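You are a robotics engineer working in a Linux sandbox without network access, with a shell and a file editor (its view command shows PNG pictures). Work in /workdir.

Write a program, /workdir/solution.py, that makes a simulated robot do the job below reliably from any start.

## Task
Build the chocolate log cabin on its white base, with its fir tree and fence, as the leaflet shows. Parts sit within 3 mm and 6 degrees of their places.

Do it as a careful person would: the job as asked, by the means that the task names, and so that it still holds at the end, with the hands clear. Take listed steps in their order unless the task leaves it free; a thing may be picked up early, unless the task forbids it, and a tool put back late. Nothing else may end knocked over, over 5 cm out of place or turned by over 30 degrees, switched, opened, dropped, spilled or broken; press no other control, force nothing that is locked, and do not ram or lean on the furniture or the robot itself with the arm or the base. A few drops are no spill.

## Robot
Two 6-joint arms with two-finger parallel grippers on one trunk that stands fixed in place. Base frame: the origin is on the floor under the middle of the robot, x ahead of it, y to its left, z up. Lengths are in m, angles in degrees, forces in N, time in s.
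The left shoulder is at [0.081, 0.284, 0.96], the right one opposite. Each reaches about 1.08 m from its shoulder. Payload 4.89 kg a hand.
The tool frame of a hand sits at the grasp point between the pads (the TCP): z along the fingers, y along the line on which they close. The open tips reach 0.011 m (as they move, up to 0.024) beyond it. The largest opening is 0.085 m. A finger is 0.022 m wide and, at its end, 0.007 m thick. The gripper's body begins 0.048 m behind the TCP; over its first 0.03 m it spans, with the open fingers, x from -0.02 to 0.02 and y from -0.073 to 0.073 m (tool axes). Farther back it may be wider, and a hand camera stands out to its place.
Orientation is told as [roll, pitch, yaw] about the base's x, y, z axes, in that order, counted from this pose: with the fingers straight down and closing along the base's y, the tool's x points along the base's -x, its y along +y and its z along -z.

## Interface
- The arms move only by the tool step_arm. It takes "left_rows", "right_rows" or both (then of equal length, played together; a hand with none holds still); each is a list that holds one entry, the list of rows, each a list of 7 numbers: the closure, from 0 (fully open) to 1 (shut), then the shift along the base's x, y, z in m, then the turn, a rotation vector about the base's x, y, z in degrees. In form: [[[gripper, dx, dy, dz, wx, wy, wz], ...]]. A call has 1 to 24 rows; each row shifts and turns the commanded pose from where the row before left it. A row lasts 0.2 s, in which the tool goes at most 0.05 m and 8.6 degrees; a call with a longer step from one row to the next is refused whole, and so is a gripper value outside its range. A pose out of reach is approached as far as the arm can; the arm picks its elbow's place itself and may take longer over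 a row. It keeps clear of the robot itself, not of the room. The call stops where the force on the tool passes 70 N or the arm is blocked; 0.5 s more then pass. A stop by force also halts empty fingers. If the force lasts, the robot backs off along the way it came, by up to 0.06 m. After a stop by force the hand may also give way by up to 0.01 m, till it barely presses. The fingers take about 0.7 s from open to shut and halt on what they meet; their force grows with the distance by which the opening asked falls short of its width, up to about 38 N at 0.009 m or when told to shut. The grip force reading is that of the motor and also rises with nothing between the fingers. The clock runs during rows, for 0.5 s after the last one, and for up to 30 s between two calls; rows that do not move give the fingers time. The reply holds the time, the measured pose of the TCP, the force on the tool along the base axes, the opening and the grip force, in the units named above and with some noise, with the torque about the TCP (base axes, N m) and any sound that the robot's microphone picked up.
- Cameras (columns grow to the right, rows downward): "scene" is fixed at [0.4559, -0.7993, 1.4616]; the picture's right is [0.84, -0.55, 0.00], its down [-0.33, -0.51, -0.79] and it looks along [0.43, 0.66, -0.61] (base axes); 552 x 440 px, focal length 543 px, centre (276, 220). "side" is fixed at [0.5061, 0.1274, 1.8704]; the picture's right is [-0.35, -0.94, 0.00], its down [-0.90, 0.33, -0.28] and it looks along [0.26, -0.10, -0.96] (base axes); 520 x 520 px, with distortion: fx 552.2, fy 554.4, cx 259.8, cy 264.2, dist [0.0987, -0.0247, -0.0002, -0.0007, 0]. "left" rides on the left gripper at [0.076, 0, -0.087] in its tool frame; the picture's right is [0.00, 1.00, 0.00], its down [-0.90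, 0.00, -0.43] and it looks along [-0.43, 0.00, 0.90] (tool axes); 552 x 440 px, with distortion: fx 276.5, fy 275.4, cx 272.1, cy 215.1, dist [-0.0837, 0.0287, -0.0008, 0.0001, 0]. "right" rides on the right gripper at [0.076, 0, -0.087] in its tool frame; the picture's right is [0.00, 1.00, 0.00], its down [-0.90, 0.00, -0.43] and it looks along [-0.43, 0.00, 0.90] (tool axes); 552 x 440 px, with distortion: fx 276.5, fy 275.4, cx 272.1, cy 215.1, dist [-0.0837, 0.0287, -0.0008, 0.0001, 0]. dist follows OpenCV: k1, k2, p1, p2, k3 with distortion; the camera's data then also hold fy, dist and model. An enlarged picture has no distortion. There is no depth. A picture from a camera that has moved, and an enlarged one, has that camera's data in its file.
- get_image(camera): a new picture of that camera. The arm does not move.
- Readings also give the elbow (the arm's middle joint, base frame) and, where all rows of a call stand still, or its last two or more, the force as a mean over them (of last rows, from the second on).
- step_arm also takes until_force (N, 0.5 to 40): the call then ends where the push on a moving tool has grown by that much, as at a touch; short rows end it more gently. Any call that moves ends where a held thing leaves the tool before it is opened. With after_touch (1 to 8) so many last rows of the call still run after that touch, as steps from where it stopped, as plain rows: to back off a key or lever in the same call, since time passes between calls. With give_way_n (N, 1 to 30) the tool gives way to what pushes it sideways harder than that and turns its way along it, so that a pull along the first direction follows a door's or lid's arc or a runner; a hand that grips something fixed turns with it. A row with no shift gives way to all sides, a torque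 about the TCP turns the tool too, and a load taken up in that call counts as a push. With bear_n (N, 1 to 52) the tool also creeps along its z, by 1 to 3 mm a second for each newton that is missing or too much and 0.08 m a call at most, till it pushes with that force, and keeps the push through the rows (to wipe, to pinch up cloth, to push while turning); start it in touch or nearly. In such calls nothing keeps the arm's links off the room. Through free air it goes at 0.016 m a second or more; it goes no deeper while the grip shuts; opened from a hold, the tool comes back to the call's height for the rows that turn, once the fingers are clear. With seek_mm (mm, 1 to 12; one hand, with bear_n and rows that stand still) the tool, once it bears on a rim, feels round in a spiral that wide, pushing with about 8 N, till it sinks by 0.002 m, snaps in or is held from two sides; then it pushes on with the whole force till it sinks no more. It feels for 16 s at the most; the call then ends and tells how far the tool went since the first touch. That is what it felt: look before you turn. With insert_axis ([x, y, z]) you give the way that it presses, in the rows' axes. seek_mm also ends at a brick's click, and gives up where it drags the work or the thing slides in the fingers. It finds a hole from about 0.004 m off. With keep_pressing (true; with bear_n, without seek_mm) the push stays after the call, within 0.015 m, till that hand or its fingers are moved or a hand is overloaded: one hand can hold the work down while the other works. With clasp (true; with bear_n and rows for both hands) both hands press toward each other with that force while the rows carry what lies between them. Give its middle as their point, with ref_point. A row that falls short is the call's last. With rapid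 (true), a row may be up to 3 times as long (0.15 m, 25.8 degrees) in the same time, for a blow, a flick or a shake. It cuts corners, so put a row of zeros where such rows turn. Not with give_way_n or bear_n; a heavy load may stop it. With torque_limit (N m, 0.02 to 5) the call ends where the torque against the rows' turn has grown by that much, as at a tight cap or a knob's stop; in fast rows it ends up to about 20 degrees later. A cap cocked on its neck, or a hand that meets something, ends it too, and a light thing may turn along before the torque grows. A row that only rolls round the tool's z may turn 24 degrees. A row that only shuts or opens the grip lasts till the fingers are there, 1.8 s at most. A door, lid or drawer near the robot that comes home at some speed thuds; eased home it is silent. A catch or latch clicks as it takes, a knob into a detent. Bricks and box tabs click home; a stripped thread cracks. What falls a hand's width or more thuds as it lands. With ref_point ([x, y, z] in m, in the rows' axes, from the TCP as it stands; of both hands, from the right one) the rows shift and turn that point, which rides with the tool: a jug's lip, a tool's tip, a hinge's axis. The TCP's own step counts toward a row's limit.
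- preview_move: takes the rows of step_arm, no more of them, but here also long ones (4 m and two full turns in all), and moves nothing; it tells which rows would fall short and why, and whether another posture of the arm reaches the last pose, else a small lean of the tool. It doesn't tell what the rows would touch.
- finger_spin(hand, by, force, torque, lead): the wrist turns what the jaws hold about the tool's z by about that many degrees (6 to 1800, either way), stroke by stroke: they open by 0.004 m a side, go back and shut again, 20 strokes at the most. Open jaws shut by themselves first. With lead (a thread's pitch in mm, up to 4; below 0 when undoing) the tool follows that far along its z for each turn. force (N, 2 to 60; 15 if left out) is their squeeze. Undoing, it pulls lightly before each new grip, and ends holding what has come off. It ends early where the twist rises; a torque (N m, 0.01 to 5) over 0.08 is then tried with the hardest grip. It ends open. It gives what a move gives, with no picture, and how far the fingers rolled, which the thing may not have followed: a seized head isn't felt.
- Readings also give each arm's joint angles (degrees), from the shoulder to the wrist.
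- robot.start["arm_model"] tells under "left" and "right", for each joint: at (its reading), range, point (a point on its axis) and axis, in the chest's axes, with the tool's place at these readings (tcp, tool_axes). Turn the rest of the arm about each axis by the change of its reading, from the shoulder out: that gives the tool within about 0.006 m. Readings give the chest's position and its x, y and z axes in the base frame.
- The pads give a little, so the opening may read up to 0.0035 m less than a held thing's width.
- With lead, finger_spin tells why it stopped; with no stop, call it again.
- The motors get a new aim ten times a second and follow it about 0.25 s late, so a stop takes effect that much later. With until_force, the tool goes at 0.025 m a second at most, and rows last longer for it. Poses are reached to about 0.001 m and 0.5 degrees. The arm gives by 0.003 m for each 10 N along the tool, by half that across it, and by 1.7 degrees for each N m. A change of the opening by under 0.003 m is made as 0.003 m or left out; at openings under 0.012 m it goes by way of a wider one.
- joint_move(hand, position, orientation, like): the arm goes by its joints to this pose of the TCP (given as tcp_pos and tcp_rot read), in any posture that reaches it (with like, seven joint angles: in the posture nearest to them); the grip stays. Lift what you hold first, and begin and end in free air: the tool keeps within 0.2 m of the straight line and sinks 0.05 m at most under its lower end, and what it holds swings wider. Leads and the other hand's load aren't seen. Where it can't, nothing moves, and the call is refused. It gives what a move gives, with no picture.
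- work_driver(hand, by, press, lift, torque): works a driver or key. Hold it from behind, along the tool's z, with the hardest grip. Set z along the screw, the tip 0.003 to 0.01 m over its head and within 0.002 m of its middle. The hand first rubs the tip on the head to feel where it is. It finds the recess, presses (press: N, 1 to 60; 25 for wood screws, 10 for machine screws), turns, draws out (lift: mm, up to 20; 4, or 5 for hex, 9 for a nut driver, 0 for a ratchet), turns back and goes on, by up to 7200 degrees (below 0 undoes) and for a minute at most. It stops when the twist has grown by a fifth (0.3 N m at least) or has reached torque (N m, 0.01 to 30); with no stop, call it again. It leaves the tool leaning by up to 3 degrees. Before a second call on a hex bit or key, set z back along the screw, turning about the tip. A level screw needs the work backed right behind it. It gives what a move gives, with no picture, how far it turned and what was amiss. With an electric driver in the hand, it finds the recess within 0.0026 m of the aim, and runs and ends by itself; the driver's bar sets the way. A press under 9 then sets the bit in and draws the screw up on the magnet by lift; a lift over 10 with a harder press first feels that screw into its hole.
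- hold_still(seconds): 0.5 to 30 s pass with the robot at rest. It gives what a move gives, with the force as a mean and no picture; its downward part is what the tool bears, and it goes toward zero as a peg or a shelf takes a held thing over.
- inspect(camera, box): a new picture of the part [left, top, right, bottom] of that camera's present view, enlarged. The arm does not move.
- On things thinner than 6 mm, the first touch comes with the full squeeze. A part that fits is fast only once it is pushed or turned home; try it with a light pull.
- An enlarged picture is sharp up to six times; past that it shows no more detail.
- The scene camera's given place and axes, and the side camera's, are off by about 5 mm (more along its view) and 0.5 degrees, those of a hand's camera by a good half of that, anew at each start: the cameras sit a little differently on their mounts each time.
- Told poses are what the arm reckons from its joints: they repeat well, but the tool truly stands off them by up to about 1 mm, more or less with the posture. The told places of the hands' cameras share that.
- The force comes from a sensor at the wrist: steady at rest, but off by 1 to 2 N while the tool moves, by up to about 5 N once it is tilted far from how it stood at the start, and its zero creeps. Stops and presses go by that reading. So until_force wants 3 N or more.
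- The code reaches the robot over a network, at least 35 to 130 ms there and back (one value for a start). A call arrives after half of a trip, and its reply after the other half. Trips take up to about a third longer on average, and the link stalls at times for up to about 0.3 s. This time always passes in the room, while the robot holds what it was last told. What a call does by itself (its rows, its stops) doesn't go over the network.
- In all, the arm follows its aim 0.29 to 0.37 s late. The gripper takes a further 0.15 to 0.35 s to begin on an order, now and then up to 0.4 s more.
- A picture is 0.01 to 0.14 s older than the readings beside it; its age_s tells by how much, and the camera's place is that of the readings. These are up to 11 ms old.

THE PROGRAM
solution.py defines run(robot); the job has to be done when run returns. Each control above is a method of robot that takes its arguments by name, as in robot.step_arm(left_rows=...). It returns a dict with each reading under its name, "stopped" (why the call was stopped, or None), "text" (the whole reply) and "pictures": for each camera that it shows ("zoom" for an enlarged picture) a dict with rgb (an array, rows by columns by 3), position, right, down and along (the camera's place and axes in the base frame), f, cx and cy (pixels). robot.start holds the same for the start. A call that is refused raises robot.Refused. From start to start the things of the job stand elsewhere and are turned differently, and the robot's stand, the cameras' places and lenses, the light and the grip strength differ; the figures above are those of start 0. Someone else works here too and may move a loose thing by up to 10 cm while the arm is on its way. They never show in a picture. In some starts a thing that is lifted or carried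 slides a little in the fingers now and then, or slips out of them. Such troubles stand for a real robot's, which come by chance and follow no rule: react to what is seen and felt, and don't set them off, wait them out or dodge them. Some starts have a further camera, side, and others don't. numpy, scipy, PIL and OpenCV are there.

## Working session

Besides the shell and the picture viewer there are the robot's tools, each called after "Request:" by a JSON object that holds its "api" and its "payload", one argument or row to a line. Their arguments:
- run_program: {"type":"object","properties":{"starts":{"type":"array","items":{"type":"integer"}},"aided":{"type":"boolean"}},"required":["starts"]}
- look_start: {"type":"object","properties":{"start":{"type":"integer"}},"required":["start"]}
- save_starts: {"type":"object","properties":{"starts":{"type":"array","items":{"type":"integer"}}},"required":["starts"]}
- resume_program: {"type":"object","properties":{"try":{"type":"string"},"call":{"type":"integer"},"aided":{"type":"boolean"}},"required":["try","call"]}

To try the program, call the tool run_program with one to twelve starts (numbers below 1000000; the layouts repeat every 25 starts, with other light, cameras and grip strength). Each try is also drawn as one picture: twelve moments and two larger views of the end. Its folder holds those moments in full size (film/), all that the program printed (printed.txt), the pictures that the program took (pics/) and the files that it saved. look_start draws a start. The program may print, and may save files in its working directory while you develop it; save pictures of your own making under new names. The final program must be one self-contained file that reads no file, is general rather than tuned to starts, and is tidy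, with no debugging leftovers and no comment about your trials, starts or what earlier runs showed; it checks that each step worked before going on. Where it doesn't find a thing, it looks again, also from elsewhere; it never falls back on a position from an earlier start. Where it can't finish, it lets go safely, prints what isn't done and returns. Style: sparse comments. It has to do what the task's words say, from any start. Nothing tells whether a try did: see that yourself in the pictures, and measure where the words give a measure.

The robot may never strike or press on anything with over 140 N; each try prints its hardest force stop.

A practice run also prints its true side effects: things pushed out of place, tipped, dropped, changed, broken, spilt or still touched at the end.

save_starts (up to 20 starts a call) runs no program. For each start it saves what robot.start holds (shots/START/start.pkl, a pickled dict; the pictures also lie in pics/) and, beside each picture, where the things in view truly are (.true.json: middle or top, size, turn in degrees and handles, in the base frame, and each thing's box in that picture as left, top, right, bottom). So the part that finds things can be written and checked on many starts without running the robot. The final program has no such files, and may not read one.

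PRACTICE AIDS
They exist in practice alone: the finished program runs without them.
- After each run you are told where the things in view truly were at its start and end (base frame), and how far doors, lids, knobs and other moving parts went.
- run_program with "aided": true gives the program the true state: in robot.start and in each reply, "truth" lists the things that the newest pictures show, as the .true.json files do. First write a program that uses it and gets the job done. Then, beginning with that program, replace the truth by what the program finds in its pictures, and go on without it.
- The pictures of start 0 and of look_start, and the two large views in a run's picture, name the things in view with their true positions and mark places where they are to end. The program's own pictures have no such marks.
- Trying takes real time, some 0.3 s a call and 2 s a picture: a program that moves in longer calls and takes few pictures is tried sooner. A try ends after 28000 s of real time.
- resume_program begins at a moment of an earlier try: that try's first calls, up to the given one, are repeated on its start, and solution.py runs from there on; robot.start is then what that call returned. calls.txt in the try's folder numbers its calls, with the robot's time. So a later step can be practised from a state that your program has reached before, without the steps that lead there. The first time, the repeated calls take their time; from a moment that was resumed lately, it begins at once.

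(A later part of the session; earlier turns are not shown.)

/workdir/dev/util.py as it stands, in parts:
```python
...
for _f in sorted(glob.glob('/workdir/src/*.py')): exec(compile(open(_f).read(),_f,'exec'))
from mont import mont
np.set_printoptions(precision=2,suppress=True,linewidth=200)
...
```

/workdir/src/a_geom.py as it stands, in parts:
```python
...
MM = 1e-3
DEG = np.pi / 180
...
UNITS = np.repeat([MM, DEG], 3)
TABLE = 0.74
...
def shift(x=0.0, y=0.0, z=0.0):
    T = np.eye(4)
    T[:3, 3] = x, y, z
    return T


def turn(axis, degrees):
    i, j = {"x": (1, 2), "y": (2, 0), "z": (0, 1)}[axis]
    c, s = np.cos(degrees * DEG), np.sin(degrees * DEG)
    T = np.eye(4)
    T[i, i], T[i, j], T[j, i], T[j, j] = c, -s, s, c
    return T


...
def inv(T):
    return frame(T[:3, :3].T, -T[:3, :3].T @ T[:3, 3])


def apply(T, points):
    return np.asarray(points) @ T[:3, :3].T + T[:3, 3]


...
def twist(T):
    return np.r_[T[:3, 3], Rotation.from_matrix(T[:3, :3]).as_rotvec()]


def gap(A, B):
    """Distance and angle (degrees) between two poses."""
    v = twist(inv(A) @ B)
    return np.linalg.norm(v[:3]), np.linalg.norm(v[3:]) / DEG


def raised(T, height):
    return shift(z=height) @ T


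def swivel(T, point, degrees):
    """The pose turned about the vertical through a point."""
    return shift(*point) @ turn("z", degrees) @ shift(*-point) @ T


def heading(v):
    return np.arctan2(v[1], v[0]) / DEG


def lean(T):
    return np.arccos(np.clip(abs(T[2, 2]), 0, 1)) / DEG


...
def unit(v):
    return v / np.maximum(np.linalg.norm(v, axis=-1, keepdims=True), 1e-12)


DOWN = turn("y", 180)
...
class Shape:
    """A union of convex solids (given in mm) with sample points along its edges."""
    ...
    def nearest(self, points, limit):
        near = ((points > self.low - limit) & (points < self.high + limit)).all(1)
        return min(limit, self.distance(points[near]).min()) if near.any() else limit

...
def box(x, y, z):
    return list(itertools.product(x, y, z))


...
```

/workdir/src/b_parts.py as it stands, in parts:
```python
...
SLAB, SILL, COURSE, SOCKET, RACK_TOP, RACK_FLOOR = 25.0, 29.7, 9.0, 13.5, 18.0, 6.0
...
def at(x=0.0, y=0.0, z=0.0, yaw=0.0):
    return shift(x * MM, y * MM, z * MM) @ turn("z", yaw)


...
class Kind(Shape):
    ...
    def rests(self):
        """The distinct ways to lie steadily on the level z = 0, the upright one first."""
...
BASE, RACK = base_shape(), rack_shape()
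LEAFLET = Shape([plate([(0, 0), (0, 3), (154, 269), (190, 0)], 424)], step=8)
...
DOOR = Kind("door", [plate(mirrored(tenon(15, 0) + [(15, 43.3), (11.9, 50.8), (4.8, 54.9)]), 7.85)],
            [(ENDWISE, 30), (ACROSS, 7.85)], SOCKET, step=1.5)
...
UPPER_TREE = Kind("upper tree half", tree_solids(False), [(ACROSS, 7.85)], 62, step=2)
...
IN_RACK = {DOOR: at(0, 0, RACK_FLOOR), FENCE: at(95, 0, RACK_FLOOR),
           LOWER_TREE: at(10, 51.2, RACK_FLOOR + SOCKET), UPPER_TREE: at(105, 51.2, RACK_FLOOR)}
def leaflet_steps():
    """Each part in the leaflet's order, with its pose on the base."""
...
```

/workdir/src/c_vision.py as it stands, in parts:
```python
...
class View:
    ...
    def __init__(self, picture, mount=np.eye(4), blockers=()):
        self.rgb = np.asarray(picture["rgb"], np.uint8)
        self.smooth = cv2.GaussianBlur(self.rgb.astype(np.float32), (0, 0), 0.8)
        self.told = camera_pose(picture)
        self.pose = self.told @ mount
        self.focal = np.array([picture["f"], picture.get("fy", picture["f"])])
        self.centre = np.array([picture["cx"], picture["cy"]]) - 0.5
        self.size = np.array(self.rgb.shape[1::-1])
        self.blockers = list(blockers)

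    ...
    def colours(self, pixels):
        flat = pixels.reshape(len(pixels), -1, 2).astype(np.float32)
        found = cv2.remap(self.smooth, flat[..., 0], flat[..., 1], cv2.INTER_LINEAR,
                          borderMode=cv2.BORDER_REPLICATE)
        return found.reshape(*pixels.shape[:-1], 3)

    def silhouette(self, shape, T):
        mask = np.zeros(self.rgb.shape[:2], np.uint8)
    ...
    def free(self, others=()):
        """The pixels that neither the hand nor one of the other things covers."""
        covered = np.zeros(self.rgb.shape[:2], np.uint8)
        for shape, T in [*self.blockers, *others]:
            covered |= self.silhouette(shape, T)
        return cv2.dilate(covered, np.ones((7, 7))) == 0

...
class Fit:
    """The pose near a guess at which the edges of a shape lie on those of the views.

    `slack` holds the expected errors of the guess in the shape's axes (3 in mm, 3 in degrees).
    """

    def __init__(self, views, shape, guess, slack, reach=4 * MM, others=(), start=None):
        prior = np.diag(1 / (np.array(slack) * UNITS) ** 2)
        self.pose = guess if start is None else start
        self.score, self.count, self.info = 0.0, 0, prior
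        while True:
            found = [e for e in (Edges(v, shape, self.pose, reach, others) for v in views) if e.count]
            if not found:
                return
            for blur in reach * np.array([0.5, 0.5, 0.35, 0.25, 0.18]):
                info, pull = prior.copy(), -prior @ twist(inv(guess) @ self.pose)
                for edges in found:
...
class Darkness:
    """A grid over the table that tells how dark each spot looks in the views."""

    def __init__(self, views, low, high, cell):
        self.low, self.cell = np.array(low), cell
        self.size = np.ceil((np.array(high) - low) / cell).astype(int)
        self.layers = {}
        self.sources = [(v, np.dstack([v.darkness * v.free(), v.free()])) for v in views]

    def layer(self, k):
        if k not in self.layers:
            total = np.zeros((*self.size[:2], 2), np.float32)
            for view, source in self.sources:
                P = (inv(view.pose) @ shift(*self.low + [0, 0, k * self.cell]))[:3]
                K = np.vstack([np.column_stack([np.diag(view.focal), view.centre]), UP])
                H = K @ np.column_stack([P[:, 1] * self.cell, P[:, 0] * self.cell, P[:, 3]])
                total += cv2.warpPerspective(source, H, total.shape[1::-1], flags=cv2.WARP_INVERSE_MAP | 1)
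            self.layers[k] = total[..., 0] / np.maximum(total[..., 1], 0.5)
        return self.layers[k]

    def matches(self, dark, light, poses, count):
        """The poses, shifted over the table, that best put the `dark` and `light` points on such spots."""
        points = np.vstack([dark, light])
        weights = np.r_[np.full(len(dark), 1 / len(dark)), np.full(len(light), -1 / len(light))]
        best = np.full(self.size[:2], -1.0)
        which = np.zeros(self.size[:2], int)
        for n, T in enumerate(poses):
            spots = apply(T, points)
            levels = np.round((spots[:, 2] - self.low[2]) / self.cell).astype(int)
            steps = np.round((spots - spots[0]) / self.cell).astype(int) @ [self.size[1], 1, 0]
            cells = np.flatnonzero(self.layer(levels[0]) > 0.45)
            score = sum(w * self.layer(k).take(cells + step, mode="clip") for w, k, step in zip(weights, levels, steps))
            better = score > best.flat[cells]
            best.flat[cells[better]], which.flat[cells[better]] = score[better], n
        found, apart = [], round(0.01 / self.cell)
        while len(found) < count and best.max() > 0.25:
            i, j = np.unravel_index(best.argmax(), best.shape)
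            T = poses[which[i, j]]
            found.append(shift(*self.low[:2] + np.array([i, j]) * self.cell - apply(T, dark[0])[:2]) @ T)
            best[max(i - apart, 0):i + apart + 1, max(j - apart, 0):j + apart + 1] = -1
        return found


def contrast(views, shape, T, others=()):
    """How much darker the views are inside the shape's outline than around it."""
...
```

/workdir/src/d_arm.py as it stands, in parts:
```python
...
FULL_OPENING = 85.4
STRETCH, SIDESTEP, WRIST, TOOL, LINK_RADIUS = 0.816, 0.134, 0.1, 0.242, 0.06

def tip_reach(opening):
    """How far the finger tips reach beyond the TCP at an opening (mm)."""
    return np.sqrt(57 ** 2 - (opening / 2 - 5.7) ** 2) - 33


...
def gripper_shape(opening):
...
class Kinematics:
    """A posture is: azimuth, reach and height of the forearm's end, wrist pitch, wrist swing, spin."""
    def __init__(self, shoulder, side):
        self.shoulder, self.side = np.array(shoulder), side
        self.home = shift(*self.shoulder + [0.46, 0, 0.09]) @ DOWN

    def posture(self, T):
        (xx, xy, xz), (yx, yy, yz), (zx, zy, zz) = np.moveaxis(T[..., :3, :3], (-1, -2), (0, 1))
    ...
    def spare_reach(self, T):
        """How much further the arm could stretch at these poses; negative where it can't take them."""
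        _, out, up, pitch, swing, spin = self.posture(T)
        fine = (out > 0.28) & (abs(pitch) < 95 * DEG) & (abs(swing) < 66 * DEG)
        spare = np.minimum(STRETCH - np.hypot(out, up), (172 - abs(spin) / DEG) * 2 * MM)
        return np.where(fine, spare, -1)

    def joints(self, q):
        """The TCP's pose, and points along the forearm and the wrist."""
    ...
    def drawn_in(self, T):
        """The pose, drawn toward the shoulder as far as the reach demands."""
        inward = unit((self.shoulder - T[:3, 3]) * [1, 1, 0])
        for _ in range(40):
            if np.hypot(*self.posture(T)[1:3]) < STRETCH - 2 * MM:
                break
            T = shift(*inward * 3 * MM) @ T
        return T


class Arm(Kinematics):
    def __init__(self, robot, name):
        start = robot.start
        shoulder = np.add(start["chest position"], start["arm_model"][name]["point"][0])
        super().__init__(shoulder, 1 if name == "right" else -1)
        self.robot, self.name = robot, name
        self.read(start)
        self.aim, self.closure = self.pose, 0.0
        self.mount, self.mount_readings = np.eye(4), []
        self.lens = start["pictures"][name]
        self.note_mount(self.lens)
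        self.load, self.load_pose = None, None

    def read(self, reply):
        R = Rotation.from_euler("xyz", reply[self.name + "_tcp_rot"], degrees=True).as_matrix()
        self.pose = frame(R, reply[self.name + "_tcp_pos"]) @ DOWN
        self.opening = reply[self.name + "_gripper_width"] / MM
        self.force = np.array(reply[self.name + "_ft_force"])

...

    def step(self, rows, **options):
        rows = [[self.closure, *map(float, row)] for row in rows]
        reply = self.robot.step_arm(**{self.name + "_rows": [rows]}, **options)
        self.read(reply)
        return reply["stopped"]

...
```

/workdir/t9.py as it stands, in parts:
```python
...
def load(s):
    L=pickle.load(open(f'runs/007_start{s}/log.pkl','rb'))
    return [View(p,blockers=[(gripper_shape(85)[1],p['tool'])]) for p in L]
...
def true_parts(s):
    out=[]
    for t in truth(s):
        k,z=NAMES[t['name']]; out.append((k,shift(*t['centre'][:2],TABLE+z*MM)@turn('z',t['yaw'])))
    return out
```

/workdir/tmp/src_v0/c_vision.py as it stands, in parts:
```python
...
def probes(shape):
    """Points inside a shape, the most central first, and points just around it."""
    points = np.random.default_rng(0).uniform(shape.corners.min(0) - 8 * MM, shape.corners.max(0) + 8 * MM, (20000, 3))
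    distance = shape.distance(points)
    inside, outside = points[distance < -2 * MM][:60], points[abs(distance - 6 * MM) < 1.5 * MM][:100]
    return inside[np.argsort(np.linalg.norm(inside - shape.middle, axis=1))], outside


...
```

```bash
cd /workdir && python3 - <<'E'
p='src/c_vision.py'; s=open(p).read()
s=s.replace('''    `slack` holds the expected errors of the guess in the shape's axes (3 in mm, 3 in degrees).
    """

    def __init__(self, views, shape, guess, slack, reach=4 * MM, others=(), start=None):
        prior = np.diag(1 / (np.array(slack) * UNITS) ** 2)
''','''    `slack` holds the expected errors of the guess (3 in mm, 3 in degrees), in level axes or those of `about`.
    """

    def __init__(self, views, shape, guess, slack, reach=4 * MM, others=(), start=None, about=None):
        seen_from = inv(shift(*guess[:3, 3]) if about is None else about) @ guess
        R, p = seen_from[:3, :3], seen_from[:3, 3]
        root = np.block([[R, np.cross(p, R.T).T], [0 * R, R]]) / (np.array(slack) * UNITS)[:, None]
        prior = root.T @ root
''')
s=s.replace('''    def __init__(self, views, low, high, cell):
        self.low, self.cell = np.array(low), cell
        self.size = np.ceil((np.array(high) - low) / cell).astype(int)
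        self.layers = {}
        self.sources = [(v, np.dstack([v.darkness * v.free(), v.free()])) for v in views]
''','''    def __init__(self, views, area, table, known=(), cell=3 * MM):
        self.low, self.cell = np.r_[area[0], table], cell
        self.size = tuple(np.ceil(np.subtract(area[1], area[0]) / cell).astype(int))
        self.sources = [(v, np.dstack([v.darkness, np.ones_like(v.darkness)]) * v.free(known)[..., None]) for v in views]
        self.layers = {}
''')
s=s.replace('self.size[:2]','self.size').replace('def matches(self, dark, light, poses, count):','def matches(self, dark, light, poses):')
s=s.replace('''        found, apart = [], round(0.01 / self.cell)
        while len(found) < count and best.max() > 0.25:''','''        apart = round(0.012 / self.cell)
        while best.max() > 0.3:''')
s=s.replace('''            found.append(shift(*self.low[:2] + np.array([i, j]) * self.cell - apply(T, dark[0])[:2]) @ T)
''','''            yield shift(*self.low[:2] + np.array([i, j]) * self.cell - apply(T, dark[0])[:2]) @ T
''').replace('''= -1
        return found
''','''= -1
''')
s=s.rstrip('\n')+'\n\n\n'
open(p,'w').write(s)
E
cat > src/e_scene.py <<'E'
# ---------------------------------------------------------------- what is on the table

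WORK_AREA = (0.52, -0.85), (1.25, 0.8)
LYING = 6, 6, 0.7, 0.3, 0.3, 6


@dataclasses.dataclass(eq=False)
class Thing:
    kind: Shape
    pose: np.ndarray

    def __iter__(self):
        return iter((self.kind, self.pose))

    @property
    def middle(self):
        return apply(self.pose, self.kind.middle)

    def bounds(self, margin):
        return apply(self.pose, box(*zip(self.kind.low - margin, self.kind.high + margin)))

    def clearance(self, others, limit):
        """The distance to the nearest of the others, up to a limit; negative if one overlaps."""
        middle = self.middle
        for other in others:
            if limit >= 0 and np.linalg.norm(other.middle - middle) < self.kind.radius + other.kind.radius + limit:
                between = inv(other.pose) @ self.pose
                limit = other.kind.nearest(apply(between, self.kind.outline), limit)
                limit = self.kind.nearest(apply(inv(between), other.kind.outline), limit)
        return limit


def dots(x, y, z):
    return np.array(box(x, y, [z]), float) * MM


def dotted_rim(x, y, z):
    return np.vstack([dots(np.linspace(-x, x, 12), (-y, y), z), dots((-x, x), np.linspace(-y, y, 8), z)])


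def fixture_probes(shape):
    """Points of the base, the filled rack or the leaflet that look dark, and points that look light."""
    if shape is BASE:
        sills = dots((13, -77), (16, -28, -14, 2, 30, 46, 60), 32)
        return np.vstack([sills, dotted_rim(124, 84, 6)]), np.vstack([dotted_rim(106, 68, SLAB), dotted_rim(140, 100, 0)])
    if shape is RACK:
        return [np.vstack([apply(T, kind.probes[k][::2]) for kind, T in IN_RACK.items()]) for k in (0, 1)]
    drawings = dots((35, 50, 123, 138), (-162, -180, -144, -81, 0, 81, 162), 2)
    paper = [dots((-40, -15, 10, 90), np.linspace(-200, 200, 10), 2), dots((45, 133), np.linspace(-283, 283, 8), 2)]
    return apply(turn("y", -60), drawings), apply(turn("y", -60), np.vstack(paper))


class Scene:
    def __init__(self):
        self.table = TABLE
        self.fixtures, self.loose, self.built = {}, [], []

    @property
    def base(self):
        return self.fixtures[BASE]

    def things(self, *but):
        return [t for t in (*self.built[::-1], *self.loose, *self.fixtures.values()) if t not in but]

    def missing(self):
        kit = collections.Counter(kind for kind, _ in leaflet_steps())
        return kit - collections.Counter(t.kind for t in self.loose + self.built)

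    def find_fixture(self, shape, views, area=WORK_AREA):
        poses = [shift(z=self.table) @ turn("z", yaw) for yaw in range(0, 360, 3)]
        for guess in Darkness(views, area, self.table).matches(*fixture_probes(shape), poses):
            fit = Fit(views, shape, guess, LYING, 8 * MM)
            return guess if shape is LEAFLET else fit.pose if fit.score > 0.3 else None

    def judge(self, views, kind, guess, slack=LYING, reach=6 * MM, but=None):
        """The part fitted near a guess, and how well the views bear it out (0 to 1)."""
        others = self.things(but)
        fit = Fit(views, kind, guess, slack, reach, others)
        dark = [t for t in others if isinstance(t.kind, Kind)]
        merit = (fit.score + contrast(views, kind, fit.pose, dark)) / 2 if fit.count > 25 else 0.0
        return merit, Thing(kind, fit.pose)

    def find_parts(self, views, area=WORK_AREA, toppled=False):
        """Adds those of the missing parts that the views show."""
        known = self.things(self.base, self.fixtures.get(RACK))
        darkness, found = Darkness(views, area, self.table, known), []
        for kind, count in self.missing().items():
            guesses = []
            if kind in IN_RACK and RACK in self.fixtures:
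                guesses.append(self.fixtures[RACK].pose @ IN_RACK[kind])
            levels = (0, SLAB, RACK_TOP) if toppled else [0]
            for level, rest in itertools.product(levels, kind.rests if toppled else kind.rests[:1]):
                poses = [at(z=self.table / MM + level, yaw=yaw) @ rest for yaw in range(0, 360, 7)]
                likely = (T for T in itertools.islice(darkness.matches(*kind.probes, poses), 200)
                          if self.could_lie(Thing(kind, T), level))
                guesses += itertools.islice(likely, count + (1 if toppled else 6))
            found += [self.judge(views, kind, T) for T in guesses]
        for merit, thing in sorted(found, key=lambda entry: -entry[0]):
            if merit > 0.5 and self.missing()[thing.kind] and thing.clearance(self.loose, MM) > -2 * MM:
                self.loose.append(thing)
                trace("found", thing.kind.name, merit, twist(thing.pose) / UNITS)
            elif thing.clearance(self.loose, MM) > -2 * MM:
                trace("  rejected", thing.kind.name, merit, twist(thing.pose) / UNITS)

    def could_lie(self, thing, level):
        room = thing.clearance(self.things(), 3 * MM)
        return room > -4 * MM and (level == 0 or room < 2 * MM)

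    def room(self, arm, T, opening, limit, but=None, also=()):
        """The distance of the hand and its forearm from the table and the things on it, up to a limit."""
        hand, others = Thing(gripper_shape(round(opening))[0], T), [*also, *self.things(but), arm.keep_out]
        limit = hand.clearance(others, min(limit, apply(T, hand.kind.corners)[:, 2].min() - self.table + 3 * MM))
        if limit > 0:
            links = arm.joints(arm.posture(T))[1]
            limit = min(limit, links[:, 2].min() - self.table - LINK_RADIUS)
            for kind, pose in others:
                limit = kind.nearest(apply(inv(pose), links), limit + LINK_RADIUS) - LINK_RADIUS
        return limit

    def route(self, arm, goal, margin=0.016):
        """A way to the goal that passes just high enough over everything."""
        def clear(T):
            if arm.load and Thing(arm.load.kind, T @ arm.load.pose).clearance(self.things(), margin) < 0.9 * margin:
                return False
            return self.room(arm, T, arm.opening, margin) > 0.9 * margin

        for level in min(arm.aim[2, 3], goal[2, 3]) + np.arange(0, 0.26, 0.02):
            up, down = (arm.column(T, max(level - T[2, 3], 0)) for T in (arm.aim, goal))
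            across = arm.between(up[-1], down[-1])
            if all(map(clear, up[-1:] + across)):
                return up[1:] + up[1:][-1:] + across + down[1:][-1:] + down[-2::-1]
        return None

    def viewpoints(self, arm, point, distance, count):
        """Up to `count` unlike poses in which the hand's camera looks down on a point."""
        toward = shift(*point) @ turn("z", heading(point - arm.shoulder))
        poses = [arm.facing(toward @ turn("y", -tilt) @ turn("z", yaw), distance)
                 for tilt in (0, 15, 30, 45) for yaw in (0, -40, 40, -80, 80, -120, 120)]
        poses = [T for T in poses if arm.spare_reach(T) > 0.01 and T[2, 3] > self.table + 0.11
                 and self.room(arm, T, FULL_OPENING, 0.03) > 0.025]
        chosen = poses[:1]
        while len(chosen) < min(count, len(poses)):
            chosen.append(max(poses, key=lambda T: min(np.dot(gap(T, C), (400, 1)) for C in chosen)))
        return sorted(chosen, key=lambda T: arm.posture(T)[5] * -np.sign(arm.posture(arm.aim)[5]))


E
python3 - <<'E'
p='/workdir/src/d_arm.py'; s=open(p).read()
s=s.replace('''            T = shift(*inward * 3 * MM) @ T
        return T
''','''            T = shift(*inward * 2 * MM) @ T
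        return T

    def column(self, T, height):
        """Poses from T up to a height above it, as straight as the reach allows."""
        steps = np.linspace(0, height, int(np.ceil(height / 0.03)) + 1)[1:]
        return [T] + [self.drawn_in(raised(T, step)) for step in steps]
''').replace('for _ in range(40):','for _ in range(60):')
s=s.replace('''        self.home = shift(*self.shoulder + [0.46, 0, 0.09]) @ DOWN
''','''        self.home = shift(*self.shoulder + [0.46, 0, 0.09]) @ DOWN
        self.keep_out = Thing(PARKED_ARM, shift(*self.home[:3, 3] * [1, -1, 1]))
''')
s=s.replace('''

def tip_reach''','''PARKED_ARM = Shape([box((-150, 60), (-90, 90), (-30, 400))], step=25)


def tip_reach''',1)
s=s.replace('''        self.load, self.load_pose = None, None
''','''        self.load = None
''')
s=s.replace('''    def step(self, rows''','''    def facing(self, T, distance):
        """The pose, fingers down in the axes of T, in which the camera sees T's origin clear of the fingers."""
        return T @ DOWN @ shift(*-apply(self.camera, distance * unit(np.array([0, -0.22, 1]))))

    def step(self, rows''')
open(p,'w').write(s)
E
cat > src/f_plan.py <<'E'
# ---------------------------------------------------------------- grasps and moves

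PAD_WIDTH, PAD_LENGTH = 22.0, 37.0
PICK_GAP, RELEASE_GAP, SQUEEZE = 12.0, 8.0, 4.5
LEAST_ROOM, GOOD_ROOM = 1.3 * MM, 4 * MM


class Grasps:
    """Every way to pinch a kind of part: the TCP's pose on it, the width, the spot pinched and a cost."""

    def __init__(self, kind):
        found = []
        ticks = np.arange(-round(kind.radius / MM) - 8, kind.radius / MM + 8)
        for axes, width in kind.grips:
            origin = shift(*kind.centre) @ axes
            sheet = dots(ticks, ticks, 0)[:, [0, 2, 1]]
            inside = [kind.distance(apply(origin @ at(y=side * y), sheet)) < 0.01 * MM
                      for y in (width / 2 - 0.3, width / 2 + 0.7) for side in (-1, 1)]
            face, bulge = sheet[inside[0] & inside[1]], sheet[inside[2] | inside[3]]
            for pitch in range(0, 360, 9):
                tool = turn("y", pitch) @ DOWN
                tips, spots, costs = self.patches(face @ tool[:3, ::2] / MM, bulge @ tool[:3, ::2] / MM, kind.radius / MM / 15)
                spots = apply(origin @ tool, np.insert(spots, 1, 0, axis=1) * MM)
                costs = costs + (np.linalg.norm((spots - kind.centre)[:, :2], axis=1) / (12 * MM)) ** 2
                for spin in (0, 180):
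                    poses = np.tile(origin @ tool @ turn("z", spin), (len(tips), 1, 1))
                    poses[:, :3, 3] = apply(origin @ tool, np.insert(tips - [0, tip_reach(width)], 1, 0, axis=1) * MM)
                    found.append((poses, np.full(len(tips), float(width)), spots, costs))
        self.poses, self.widths, self.spots, self.costs = (np.concatenate(column) for column in zip(*found))

    @staticmethod
    def patches(face, bulge, step):
        """Places of the pad's tip on a face (mm, across and along the finger), the patches' middles and costs."""
        across, along = np.arange(-15, 16) * step, np.arange(face[:, 1].min(), face[:, 1].max() + 16, 1.25)

        def covered(points, margin, weights=1.0):
            wide = abs(points[:, 0] - across[:, None]) < PAD_WIDTH / 2 + margin
            long = abs(along[:, None] - PAD_LENGTH / 2 - points[:, 1]) < PAD_LENGTH / 2 + margin
            return ((wide * weights) @ long.T).ravel()

        area = covered(face, 0) + 1e-9
        tips = np.array(list(itertools.product(across, along)))
        spots = np.column_stack([covered(face, 0, w) / area for w in face.T])
        spread = np.sqrt(np.maximum(covered(face, 0, (face ** 2).sum(1)) / area - (spots ** 2).sum(1), 1e-3))
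        aside, depth = abs(tips - spots).T
        costs = 40 / spread + 300 / area + 12 / (1 + np.clip(np.minimum(PAD_WIDTH / 2 - aside, depth), 0, None))
        keep = (area > 25) & (depth < 16) & (covered(bulge, 2) == 0)
        return tips[keep], spots[keep], costs[keep]


grasps_of = functools.cache(Grasps)


@dataclasses.dataclass
class Move:
    """One carry: a part, the grasp on it and where it goes. `skew` is how far the shutting fingers turn it."""
    arm: Kinematics
    part: Thing
    grasp: int
    skew: float
    goal: np.ndarray
    cost: float
    final: bool = True


def pick_opening(width, skew):
    return min((width + 36 * abs(np.sin(skew * DEG))) / np.cos(skew * DEG) + PICK_GAP, FULL_OPENING)


class Holds:
    """The grasps by which an arm can take a part from a pose, or leave it there."""

    def __init__(self, scene, arm, part, pose, taking, skew=0, among=None):
        self.scene, self.arm, self.part, self.pose, self.taking, self.skew = scene, arm, part, pose, taking, skew
        self.grasps = grasps_of(part.kind)
        which = np.flatnonzero(self.grasps.poses[:, :3, 2] @ pose[2, :3] < -0.55) if among is None else among
        self.costs = np.full(len(self.grasps.costs), np.inf)
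        self.costs[which] = strain(arm, self.tools(which), part.kind, self.grasps.widths[which], scene.table) + abs(skew) / 2
        self.crowding = functools.cache(self.crowding)

    def tools(self, which):
        tools, spots = self.pose @ self.grasps.poses[which], apply(self.pose, self.grasps.spots[which])
        tools[..., :3, 3] -= spots
        tools = turn("z", self.skew) @ tools
        tools[..., :3, 3] += spots
        return tools

    def crowding(self, k):
        """A cost for how near the hand comes to things on its way down and up; infinite if it is too near."""
        scene, arm, kind, T, width = self.scene, self.arm, self.part.kind, self.tools(k), self.grasps.widths[k]
        opening = pick_opening(width, self.skew) if self.taking else width + RELEASE_GAP
        itself, others = Thing(kind, self.pose), scene.things(self.part)
        spot = apply(self.pose, self.grasps.spots[k])

        def distances():
            yield scene.room(arm, T, opening, GOOD_ROOM, self.part, [itself])
            yield scene.room(arm, T, width, GOOD_ROOM, self.part)
            for share in np.linspace(0, 1, abs(self.skew) // 8 + 1)[1:]:
                yield Thing(kind, swivel(self.pose, spot, share * self.skew)).clearance(others, GOOD_ROOM)
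            for height in 0.012, 0.025, 0.045, 0.07, 0.1:
                above = arm.drawn_in(raised(T, height))
                yield scene.room(arm, above, opening, GOOD_ROOM, self.part, [itself])
                if gap(above, raised(T, height))[0] > MM / 2:
                    yield Thing(kind, above @ inv(self.grasps.poses[k])).clearance(others, GOOD_ROOM)

        room = GOOD_ROOM
        for distance in distances():
            room = min(room, distance)
            if room < LEAST_ROOM:
                return np.inf
        return 0.6 * ((GOOD_ROOM - room) / MM) ** 2

    def assorted(self):
        """The best grasp that has room, for each way of turning the hand."""
        total, tries, chosen = self.costs + self.grasps.costs, collections.Counter(), []
        for k in ranked(total):
            way = self.grasps.poses[k, :3, :3].round(2).tobytes()
            if tries[way] < 12:
                tries[way] += 1
                if self.crowding(k) < np.inf:
                    tries[way] = np.inf
                    chosen.append(k)
        return np.array(chosen, int)


def strain(arm, tools, kind, widths, table):
    """A cost for poses of the TCP: infinite where the arm can't lift a part from there or a finger meets the table."""
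    spare = np.minimum(arm.spare_reach(tools), arm.spare_reach(raised(tools, kind.entry + 8 * MM))) / MM
    sideways, rolled, down = np.moveaxis(tools[..., 2, :3], -1, 0)
    sag = PAD_WIDTH / 2 * abs(sideways) + ((widths + PICK_GAP) / 2 + 7) * abs(rolled) - tip_reach(widths) * down
    tilt = np.arccos(np.clip(-down, -1, 1)) / DEG
    cost = (tilt / 25) ** 2 + 40 * abs(rolled) + 12 / np.maximum(spare, 1)
    return np.where((spare > 3) & (tilt < 57) & (tools[..., 2, 3] - sag * MM > table + LEAST_ROOM), cost, np.inf)


def ranked(costs):
    return np.argsort(costs, axis=None)[:np.isfinite(costs).sum()]


def best_move(taking, leaving, bound=np.inf, patience=2500):
    """The cheapest carry between two holds of one arm, if it costs less than the bound."""
    costs, best = taking.grasps.costs + taking.costs + leaving.costs, None
    for k in ranked(costs)[:patience]:
        if costs[k] > bound - 0.3:
            break
        if costs[k] + leaving.crowding(k) < bound and costs[k] + leaving.crowding(k) + taking.crowding(k) < bound:
            bound = costs[k] + leaving.crowding(k) + taking.crowding(k)
            best = Move(taking.arm, taking.part, k, taking.skew, leaving.pose, bound)
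    return best


E
cat > dev/trace.py <<'E'
def trace(*a):
    print(*[np.round(x,2) if isinstance(x,(float,np.floating,np.ndarray)) else x for x in a])
E
sed -i 's#^from mont import mont#from mont import mont\nexec(open("/workdir/dev/trace.py").read())#' dev/util.py
cat > t13.py <<'E'
from t9 import *
import time
ARMS=[Kinematics([.06,.42,.96],-1),Kinematics([.06,-.42,.96],1)]
for a,n in zip(ARMS,'LR'): a.name=n; a.load=None
def scene_of(s):
    S=Scene()
    for k,T in true_parts(s):
        if k=='base': S.fixtures[BASE]=Thing(BASE,T)
        elif k=='door':
            R=raised(T,-.006); S.fixtures[RACK]=Thing(RACK,R); S.loose+=[Thing(kk,R@P) for kk,P in IN_RACK.items()]
        else: S.loose.append(Thing({kk.name:kk for kk,_ in leaflet_steps()}[k],T))
    return S
def desc(m):
    g=grasps_of(m.part.kind); G=g.poses[m.grasp]
    return f"{m.arm.name}{m.cost:.0f}/t{lean(m.goal@G):.0f}/x{g.spots[m.grasp][0]*1000:.0f}"+(f"/s{m.skew}" if m.skew else '')
if __name__=='__main__':
  t=time.time()
  for k in dict.fromkeys(k for k,_ in leaflet_steps()):
    g=grasps_of(k); print(k.name,len(g.costs),g.costs.min().round(1),round(time.time()-t,1))
  for s in range(25):
    S=scene_of(s); t=time.time(); out=[]
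    for kind,P in leaflet_steps():
        best=None; parts=[p for p in S.loose if p.kind is kind]
        if not parts: out.append('none'); S.built.append(Thing(kind,S.base.pose@P)); continue
        for a in ARMS:
            for p in parts:
                tk=Holds(S,a,p,p.pose,True)
                if not np.isfinite(tk.costs).any(): continue
                for Sy in kind.symmetries:
                    best=best_move(tk,Holds(S,a,p,S.base.pose@P@Sy,False),best.cost if best else np.inf) or best
        out.append(desc(best) if best else '--'+kind.name[:5])
        S.loose.remove(best.part if best else parts[0]); S.built.append(Thing(kind,S.base.pose@P))
    print(s,*out,round(time.time()-t),flush=True)
E
timeout 570 python3 t13.py
```

```text
long log 170618 5.8 0.4
short log 173770 5.9 0.8
gable 43372 5.1 1.0
door 85390 5.0 1.2
roof 6756 7.4 1.4
chimney 98808 5.6 1.4
lower tree half 57388 4.7 1.6
upper tree half 44914 4.6 1.7
fence 2114 6.1 1.8
0 R10/t0/x4 R10/t0/x4 R13/t18/x1 L13/t18/x-5 R10/t0/x4 R10/t0/x4 --short L13/t18/x-5 L13/t18/x6 R23/t36/x22 --gable L10/t27/x-0 --door R9/t0/x-0 R9/t18/x-0 R5/t0/x-0 --upper R8/t0/x2 10
1 R10/t0/x-4 L10/t0/x-4 L10/t0/x3 L13/t18/x1 L10/t9/x-0 L10/t0/x-4 L10/t0/x3 L13/t18/x5 L10/t9/x-0 L11/t9/x-0 L7/t9/x2 L10/t27/x-0 --door R9/t0/x-0 R7/t0/x-0 R11/t9/x-7 --upper R8/t0/x-2 11
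2 L10/t0/x-4 L10/t0/x-4 L10/t0/x-3 L10/t0/x-3 L10/t0/x-4 L10/t0/x-4 L10/t0/x3 L41/t45/x-45 R16/t27/x-13 --long  L6/t0/x-0 L7/t9/x-2 --door R9/t0/x-0 R6/t0/x-0 R5/t0/x-0 R20/t0/x-11 R8/t0/x-2 10
3 L10/t0/x-4 R10/t9/x-0 L10/t9/x-3 L10/t9/x-3 L10/t0/x4 R16/t27/x13 L10/t9/x-3 L10/t9/x-3 L10/t0/x-4 L46/t54/x32 L7/t9/x-2 L7/t9/x-2 --door R9/t0/x-0 R10/t27/x1 R5/t0/x-0 --upper R8/t0/x2 9
4 R10/t0/x-4 R10/t0/x4 L10/t9/x-3 L12/t18/x-1 R10/t0/x-4 L14/t18/x10 L10/t9/x-3 L12/t18/x-1 L11/t9/x-0 L19/t36/x6 L7/t9/x-2 L12/t36/x3 --door R8/t0/x-0 R6/t0/x-0 R5/t0/x-0 R19/t9/x-11 R8/t0/x-2 10
5 L10/t0/x-4 L11/t9/x-0 L10/t0/x-3 L10/t9/x-3 L10/t0/x-4 L11/t9/x-0 L10/t0/x-3 L10/t9/x3 L10/t0/x-4 L13/t18/x-6 L6/t0/x-0 --gable --door R9/t0/x7 R7/t0/x-0 R7/t18/x-1 R21/t0/x11 R8/t0/x2 9
6 L10/t0/x-4 R10/t0/x4 L10/t0/x-3 L11/t9/x-3 L10/t0/x-4 R10/t0/x4 L10/t0/x3 L11/t9/x-3 L15/t27/x-13 R26/t45/x27 L6/t0/x-0 L7/t9/x-2 --door R9/t0/x-0 R6/t0/x-0 R5/t9/x0 R20/t0/x11 R8/t0/x2 9
7 L10/t0/x-4 R10/t0/x-4 L10/t0/x-3 L10/t9/x-3 L10/t0/x-4 R10/t0/x-4 L10/t0/x-3 R11/t9/x-3 L14/t27/x-7 L16/t27/x-13 L6/t0/x-0 L7/t9/x-2 --door R8/t0/x-0 R6/t0/x-0 R5/t0/x-0 --upper R8/t0/x2 9
8 R10/t0/x4 R11/t9/x4 L11/t9/x-3 L13/t18/x-5 R10/t0/x4 R14/t18/x10 L11/t9/x-3 L14/t18/x-5 L12/t18/x-6 R19/t36/x6 L8/t9/x-5 --gable --door R10/t9/x-2 R7/t9/x0 R5/t0/x-0 --upper R8/t0/x2 11
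9 L10/t9/x-0 L10/t9/x-0 R16/t27/x-11 L10/t0/x3 L10/t9/x-0 L10/t9/x-0 --short L10/t0/x3 L11/t9/x-0 L13/t18/x10 R7/t9/x2 L9/t27/x-0 --door R9/t0/x-0 R6/t0/x-0 R5/t0/x-0 --upper R10/t9/x-1 9
10 L10/t0/x-4 L10/t0/x-4 L10/t0/x-3 L10/t0/x-3 L10/t0/x-4 L10/t0/x-4 L10/t0/x-3 L10/t0/x-3 L13/t18/x-6 L28/t54/x-26 L7/t9/x2 --gable --door R8/t0/x-0 R6/t0/x-0 R5/t0/x-0 R19/t9/x-11 R8/t0/x-2 11
11 R10/t0/x4 L10/t0/x4 R10/t0/x3 L10/t0/x3 L11/t9/x-0 L10/t0/x4 L10/t9/x3 L10/t0/x3 L12/t18/x-6 L18/t36/x6 L7/t9/x-2 L7/t9/x2 --door R8/t0/x-0 R7/t9/x0 R5/t0/x-0 --upper R8/t0/x-2 10
12 L10/t0/x-4 L10/t0/x-4 L10/t0/x-3 L10/t0/x-3 L10/t0/x-4 L10/t0/x-4 L10/t0/x-3 L10/t0/x-3 L11/t9/x4 L12/t18/x-6 L6/t0/x-0 --gable --door R8/t0/x-0 R6/t0/x-0 R5/t0/x-0 --upper R8/t0/x-2 10
13 R10/t0/x4 L10/t0/x-4 R10/t0/x3 L10/t0/x3 R11/t9/x-0 L10/t0/x4 L11/t9/x3 L10/t0/x3 R12/t18/x6 L15/t27/x-13 L8/t18/x-1 L7/t9/x-2 --door R8/t0/x-0 R7/t9/x-0 R5/t0/x-0 --upper R8/t0/x-2 10
14 L10/t0/x-4 L10/t0/x-4 L10/t0/x-3 L10/t0/x-3 L10/t0/x-4 L10/t0/x-4 L10/t0/x3 L10/t0/x-3 L15/t27/x-13 --long  L6/t0/x-0 --gable --door R8/t0/x-0 R6/t0/x-0 R5/t0/x-0 --upper R8/t0/x2 9
15 R10/t0/x-4 L10/t0/x-4 L10/t0/x3 L12/t18/x-1 R10/t0/x-4 L10/t0/x-4 R38/t45/x-45 --short L12/t18/x-6 L11/t9/x-0 L6/t0/x-0 L7/t9/x2 --door R8/t0/x-0 R6/t0/x-0 R8/t0/x-3 R22/t9/x-11 R8/t0/x-2 10
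16 L10/t0/x-4 L10/t0/x-4 L10/t0/x-3 L10/t0/x-3 L10/t0/x-4 L10/t0/x-4 L10/t0/x-3 L10/t0/x-3 L10/t0/x-4 R19/t36/x-6 L7/t9/x-2 L7/t9/x-2 L22/t27/x-0 R9/t0/x-0 R6/t0/x-0 R5/t0/x-0 --upper R8/t0/x2 11
17 R10/t0/x4 L10/t0/x-4 L10/t0/x3 R11/t9/x3 L10/t9/x-0 L10/t0/x-4 L10/t0/x3 L20/t36/x10 R12/t9/x9 --long  L6/t0/x-0 L15/t45/x-2 --door R8/t0/x-0 R6/t0/x-0 --lower --upper R8/t0/x-2 8
18 R10/t0/x4 R11/t9/x-0 R10/t9/x-3 L12/t18/x-1 L11/t9/x4 L18/t36/x-6 L10/t9/x-3 L13/t18/x-5 L12/t18/x-6 --long  L7/t9/x-2 --gable --door R9/t0/x-0 R7/t0/x-0 R6/t18/x-3 R21/t0/x11 R8/t0/x2 12
19 L10/t0/x4 L10/t9/x-0 L12/t9/x-3 L10/t0/x-3 L10/t0/x4 L11/t9/x-4 L12/t18/x-5 L10/t0/x-3 L10/t0/x4 L11/t9/x-0 L8/t18/x1 --gable L22/t27/x-0 R9/t0/x-0 R6/t0/x-0 R5/t0/x-0 --upper R8/t0/x2 12
20 L10/t0/x-4 L10/t0/x-4 L10/t0/x-3 L10/t0/x-3 L10/t0/x4 L13/t0/x-13 L10/t0/x3 L11/t0/x-0 L10/t0/x-4 L15/t27/x-2 L6/t0/x-0 L8/t18/x-1 --door R13/t27/x6 L7/t0/x-0 R6/t9/x-0 --upper R8/t0/x-2 24
21 R10/t0/x4 R10/t0/x4 L10/t9/x3 L12/t18/x-1 R10/t0/x-4 R13/t18/x6 L10/t9/x-3 --short L11/t9/x-0 R13/t18/x-6 L7/t9/x-2 --gable --door R8/t0/x-0 R6/t0/x-0 R5/t0/x-0 --upper R8/t0/x-2 11
22 R10/t0/x4 R10/t0/x4 R10/t0/x3 L10/t0/x-3 L10/t9/x-0 L12/t9/x9 R12/t18/x1 L10/t0/x-3 R15/t27/x7 --long  L9/t27/x-0 L7/t9/x2 --door R8/t0/x-0 R7/t9/x1 R5/t0/x-0 --upper R8/t0/x-2 41
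23 R10/t0/x-4 L10/t0/x-4 L10/t9/x3 L11/t9/x3 R10/t0/x4 L10/t0/x-4 L10/t9/x3 L11/t9/x3 L21/t45/x2 L11/t9/x-0 L7/t9/x-2 --gable --door R8/t0/x-0 R7/t9/x-0 R7/t0/x-0 --upper R9/t9/x1 9
24 L10/t0/x-4 L10/t0/x-4 L10/t0/x3 L10/t0/x-3 L10/t0/x-4 L10/t0/x-4 L10/t0/x-3 L10/t0/x-3 L12/t9/x9 L15/t27/x-7 L6/t0/x-0 L8/t18/x1 --door R8/t0/x-0 R8/t18/x-1 R5/t0/x-0 --upper R8/t0/x2 11
```

```bash
cd /workdir && cat > t14.py <<'E'
from t13 import *
S=scene_of(12); S.loose=[]; S.fixtures={BASE:Thing(BASE,shift(.7,-.3,TABLE)@turn('z',-70))}
for kind,P in leaflet_steps():
    T=S.base.pose@P
    if kind in (DOOR,UPPER_TREE):
        h=Holds(S,ARMS[1],Thing(kind,T),T,False); g=h.grasps; best={}
        for k in ranked(h.costs+g.costs):
            if kind is DOOR and g.widths[k]<20: continue
            c=h.crowding(k)
            if c<np.inf:
                G=P@g.poses[k]; key=(round(np.arcsin(-G[1,2])/DEG),int(np.sign(G[1,0])))
                e=best.setdefault(key,[0,99,None]); e[0]+=1
                if c+g.costs[k]<e[1]: e[1:]=c+g.costs[k],(round(c,1),g.spots[k]*1000,apply(g.poses[k],[0,0,tip_reach(g.widths[k])*MM])*1000)
        for key in sorted(best): print(kind.name,key,best[key])
    S.built.append(Thing(kind,T))
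E
time python3 t14.py | sed 's/np.float..//g; s/array//g'
```

```text
door (-54, -1) [18, (19.17908728884708), ((2.6), ([-0.  , -0.82, 31.65]), ([-0.  , -1.62, 24.57]))]
door (-54, 1) [18, (19.17908728884708), ((2.6), ([-0.  , -0.82, 31.65]), ([-0.  , -1.62, 24.57]))]
door (-45, -1) [20, (19.825289915171005), ((1.7), ([-0.  , -0.89, 36.94]), ([-0.  , -3.43, 29.37]))]
door (-45, 1) [20, (19.825289915171005), ((1.7), ([-0.  , -0.89, 36.94]), ([-0.  , -3.43, 29.37]))]
door (-36, -1) [23, (20.240654284279515), ((1.3), ([-0.  , -0.98, 33.72]), ([-0.  , -4.85, 25.6 ]))]
door (-36, 1) [23, (20.240654284279515), ((1.3), ([-0.  , -0.98, 33.72]), ([-0.  , -4.85, 25.6 ]))]
door (-27, -1) [25, (18.800498354960098), ((3.0), ([-0.  , -0.93, 31.78]), ([-0.  , -5.47, 23.04]))]
door (-27, 1) [25, (18.800498354960098), ((3.0), ([-0.  , -0.93, 31.78]), ([-0.  , -5.47, 23.04]))]
door (-18, -1) [29, (16.82326950370434), ((3.0), ([-0.  , -1.15, 30.21]), ([-0.  , -6.87, 20.35]))]
door (-18, 1) [29, (16.82326950370434), ((3.0), ([-0.  , -1.15, 30.21]), ([-0.  , -6.87, 20.35]))]
door (-9, -1) [3, (30.776261783397743), ((4.4), ([-0.  , -0.62, 41.18]), ([-0.  , -8.  , 36.83]))]
door (-9, 1) [3, (30.776261783397743), ((4.4), ([-0.  , -0.62, 41.18]), ([-0.  , -8.  , 36.83]))]
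upper tree half (-54, -1) [1, (33.20746640133279), ((2.9), ([-0.36,  0.  , 70.4 ]), ([ 5.96,  0.  , 74.96]))]
upper tree half (-54, 1) [1, (33.20746640133279), ((2.9), ([-0.36,  0.  , 70.4 ]), ([ 5.96,  0.  , 74.96]))]
upper tree half (-45, -1) [1, (29.480671947852862), ((3.5), ([-1.18,  0.  , 69.23]), ([-4.44,  0.  , 63.75]))]
upper tree half (-45, 1) [1, (29.480671947852862), ((3.5), ([-1.18,  0.  , 69.23]), ([-4.44,  0.  , 63.75]))]
upper tree half (0, -1) [24, (19.7161742581811), ((1.8), ([11.36,  0.  , 46.99]), ([19.43,  0.  , 41.51]))]
upper tree half (0, 1) [24, (19.7161742581811), ((1.8), ([11.36,  0.  , 46.99]), ([19.43,  0.  , 41.51]))]
upper tree half (9, -1) [36, (17.909612577024873), ((2.0), ([11.  ,  0.  , 44.34]), ([17.74,  0.  , 35.75]))]
upper tree half (9, 1) [36, (17.909612577024873), ((2.0), ([11.  ,  0.  , 44.34]), ([17.74,  0.  , 35.75]))]
upper tree half (18, -1) [39, (17.42499725746118), ((2.5), ([12.49,  0.  , 38.28]), ([17.92,  0.  , 30.01]))]
upper tree half (18, 1) [39, (17.42499725746118), ((2.5), ([12.49,  0.  , 38.28]), ([17.92,  0.  , 30.01]))]
upper tree half (27, -1) [38, (16.20241602322298), ((3.3), ([12.51,  0.  , 37.16]), ([15.64,  0.  , 29.41]))]
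upper tree half (27, 1) [38, (16.20241602322298), ((3.3), ([12.51,  0.  , 37.16]), ([15.64,  0.  , 29.41]))]
upper tree half (36, -1) [38, (16.020339754921125), ((2.3), ([14.58,  0.  , 31.7 ]), ([15.67,  0.  , 26.79]))]
upper tree half (36, 1) [38, (16.020339754921125), ((2.3), ([14.58,  0.  , 31.7 ]), ([15.67,  0.  , 26.79]))]
real	0m21.210s
user	0m21.024s
sys	0m0.143s
```

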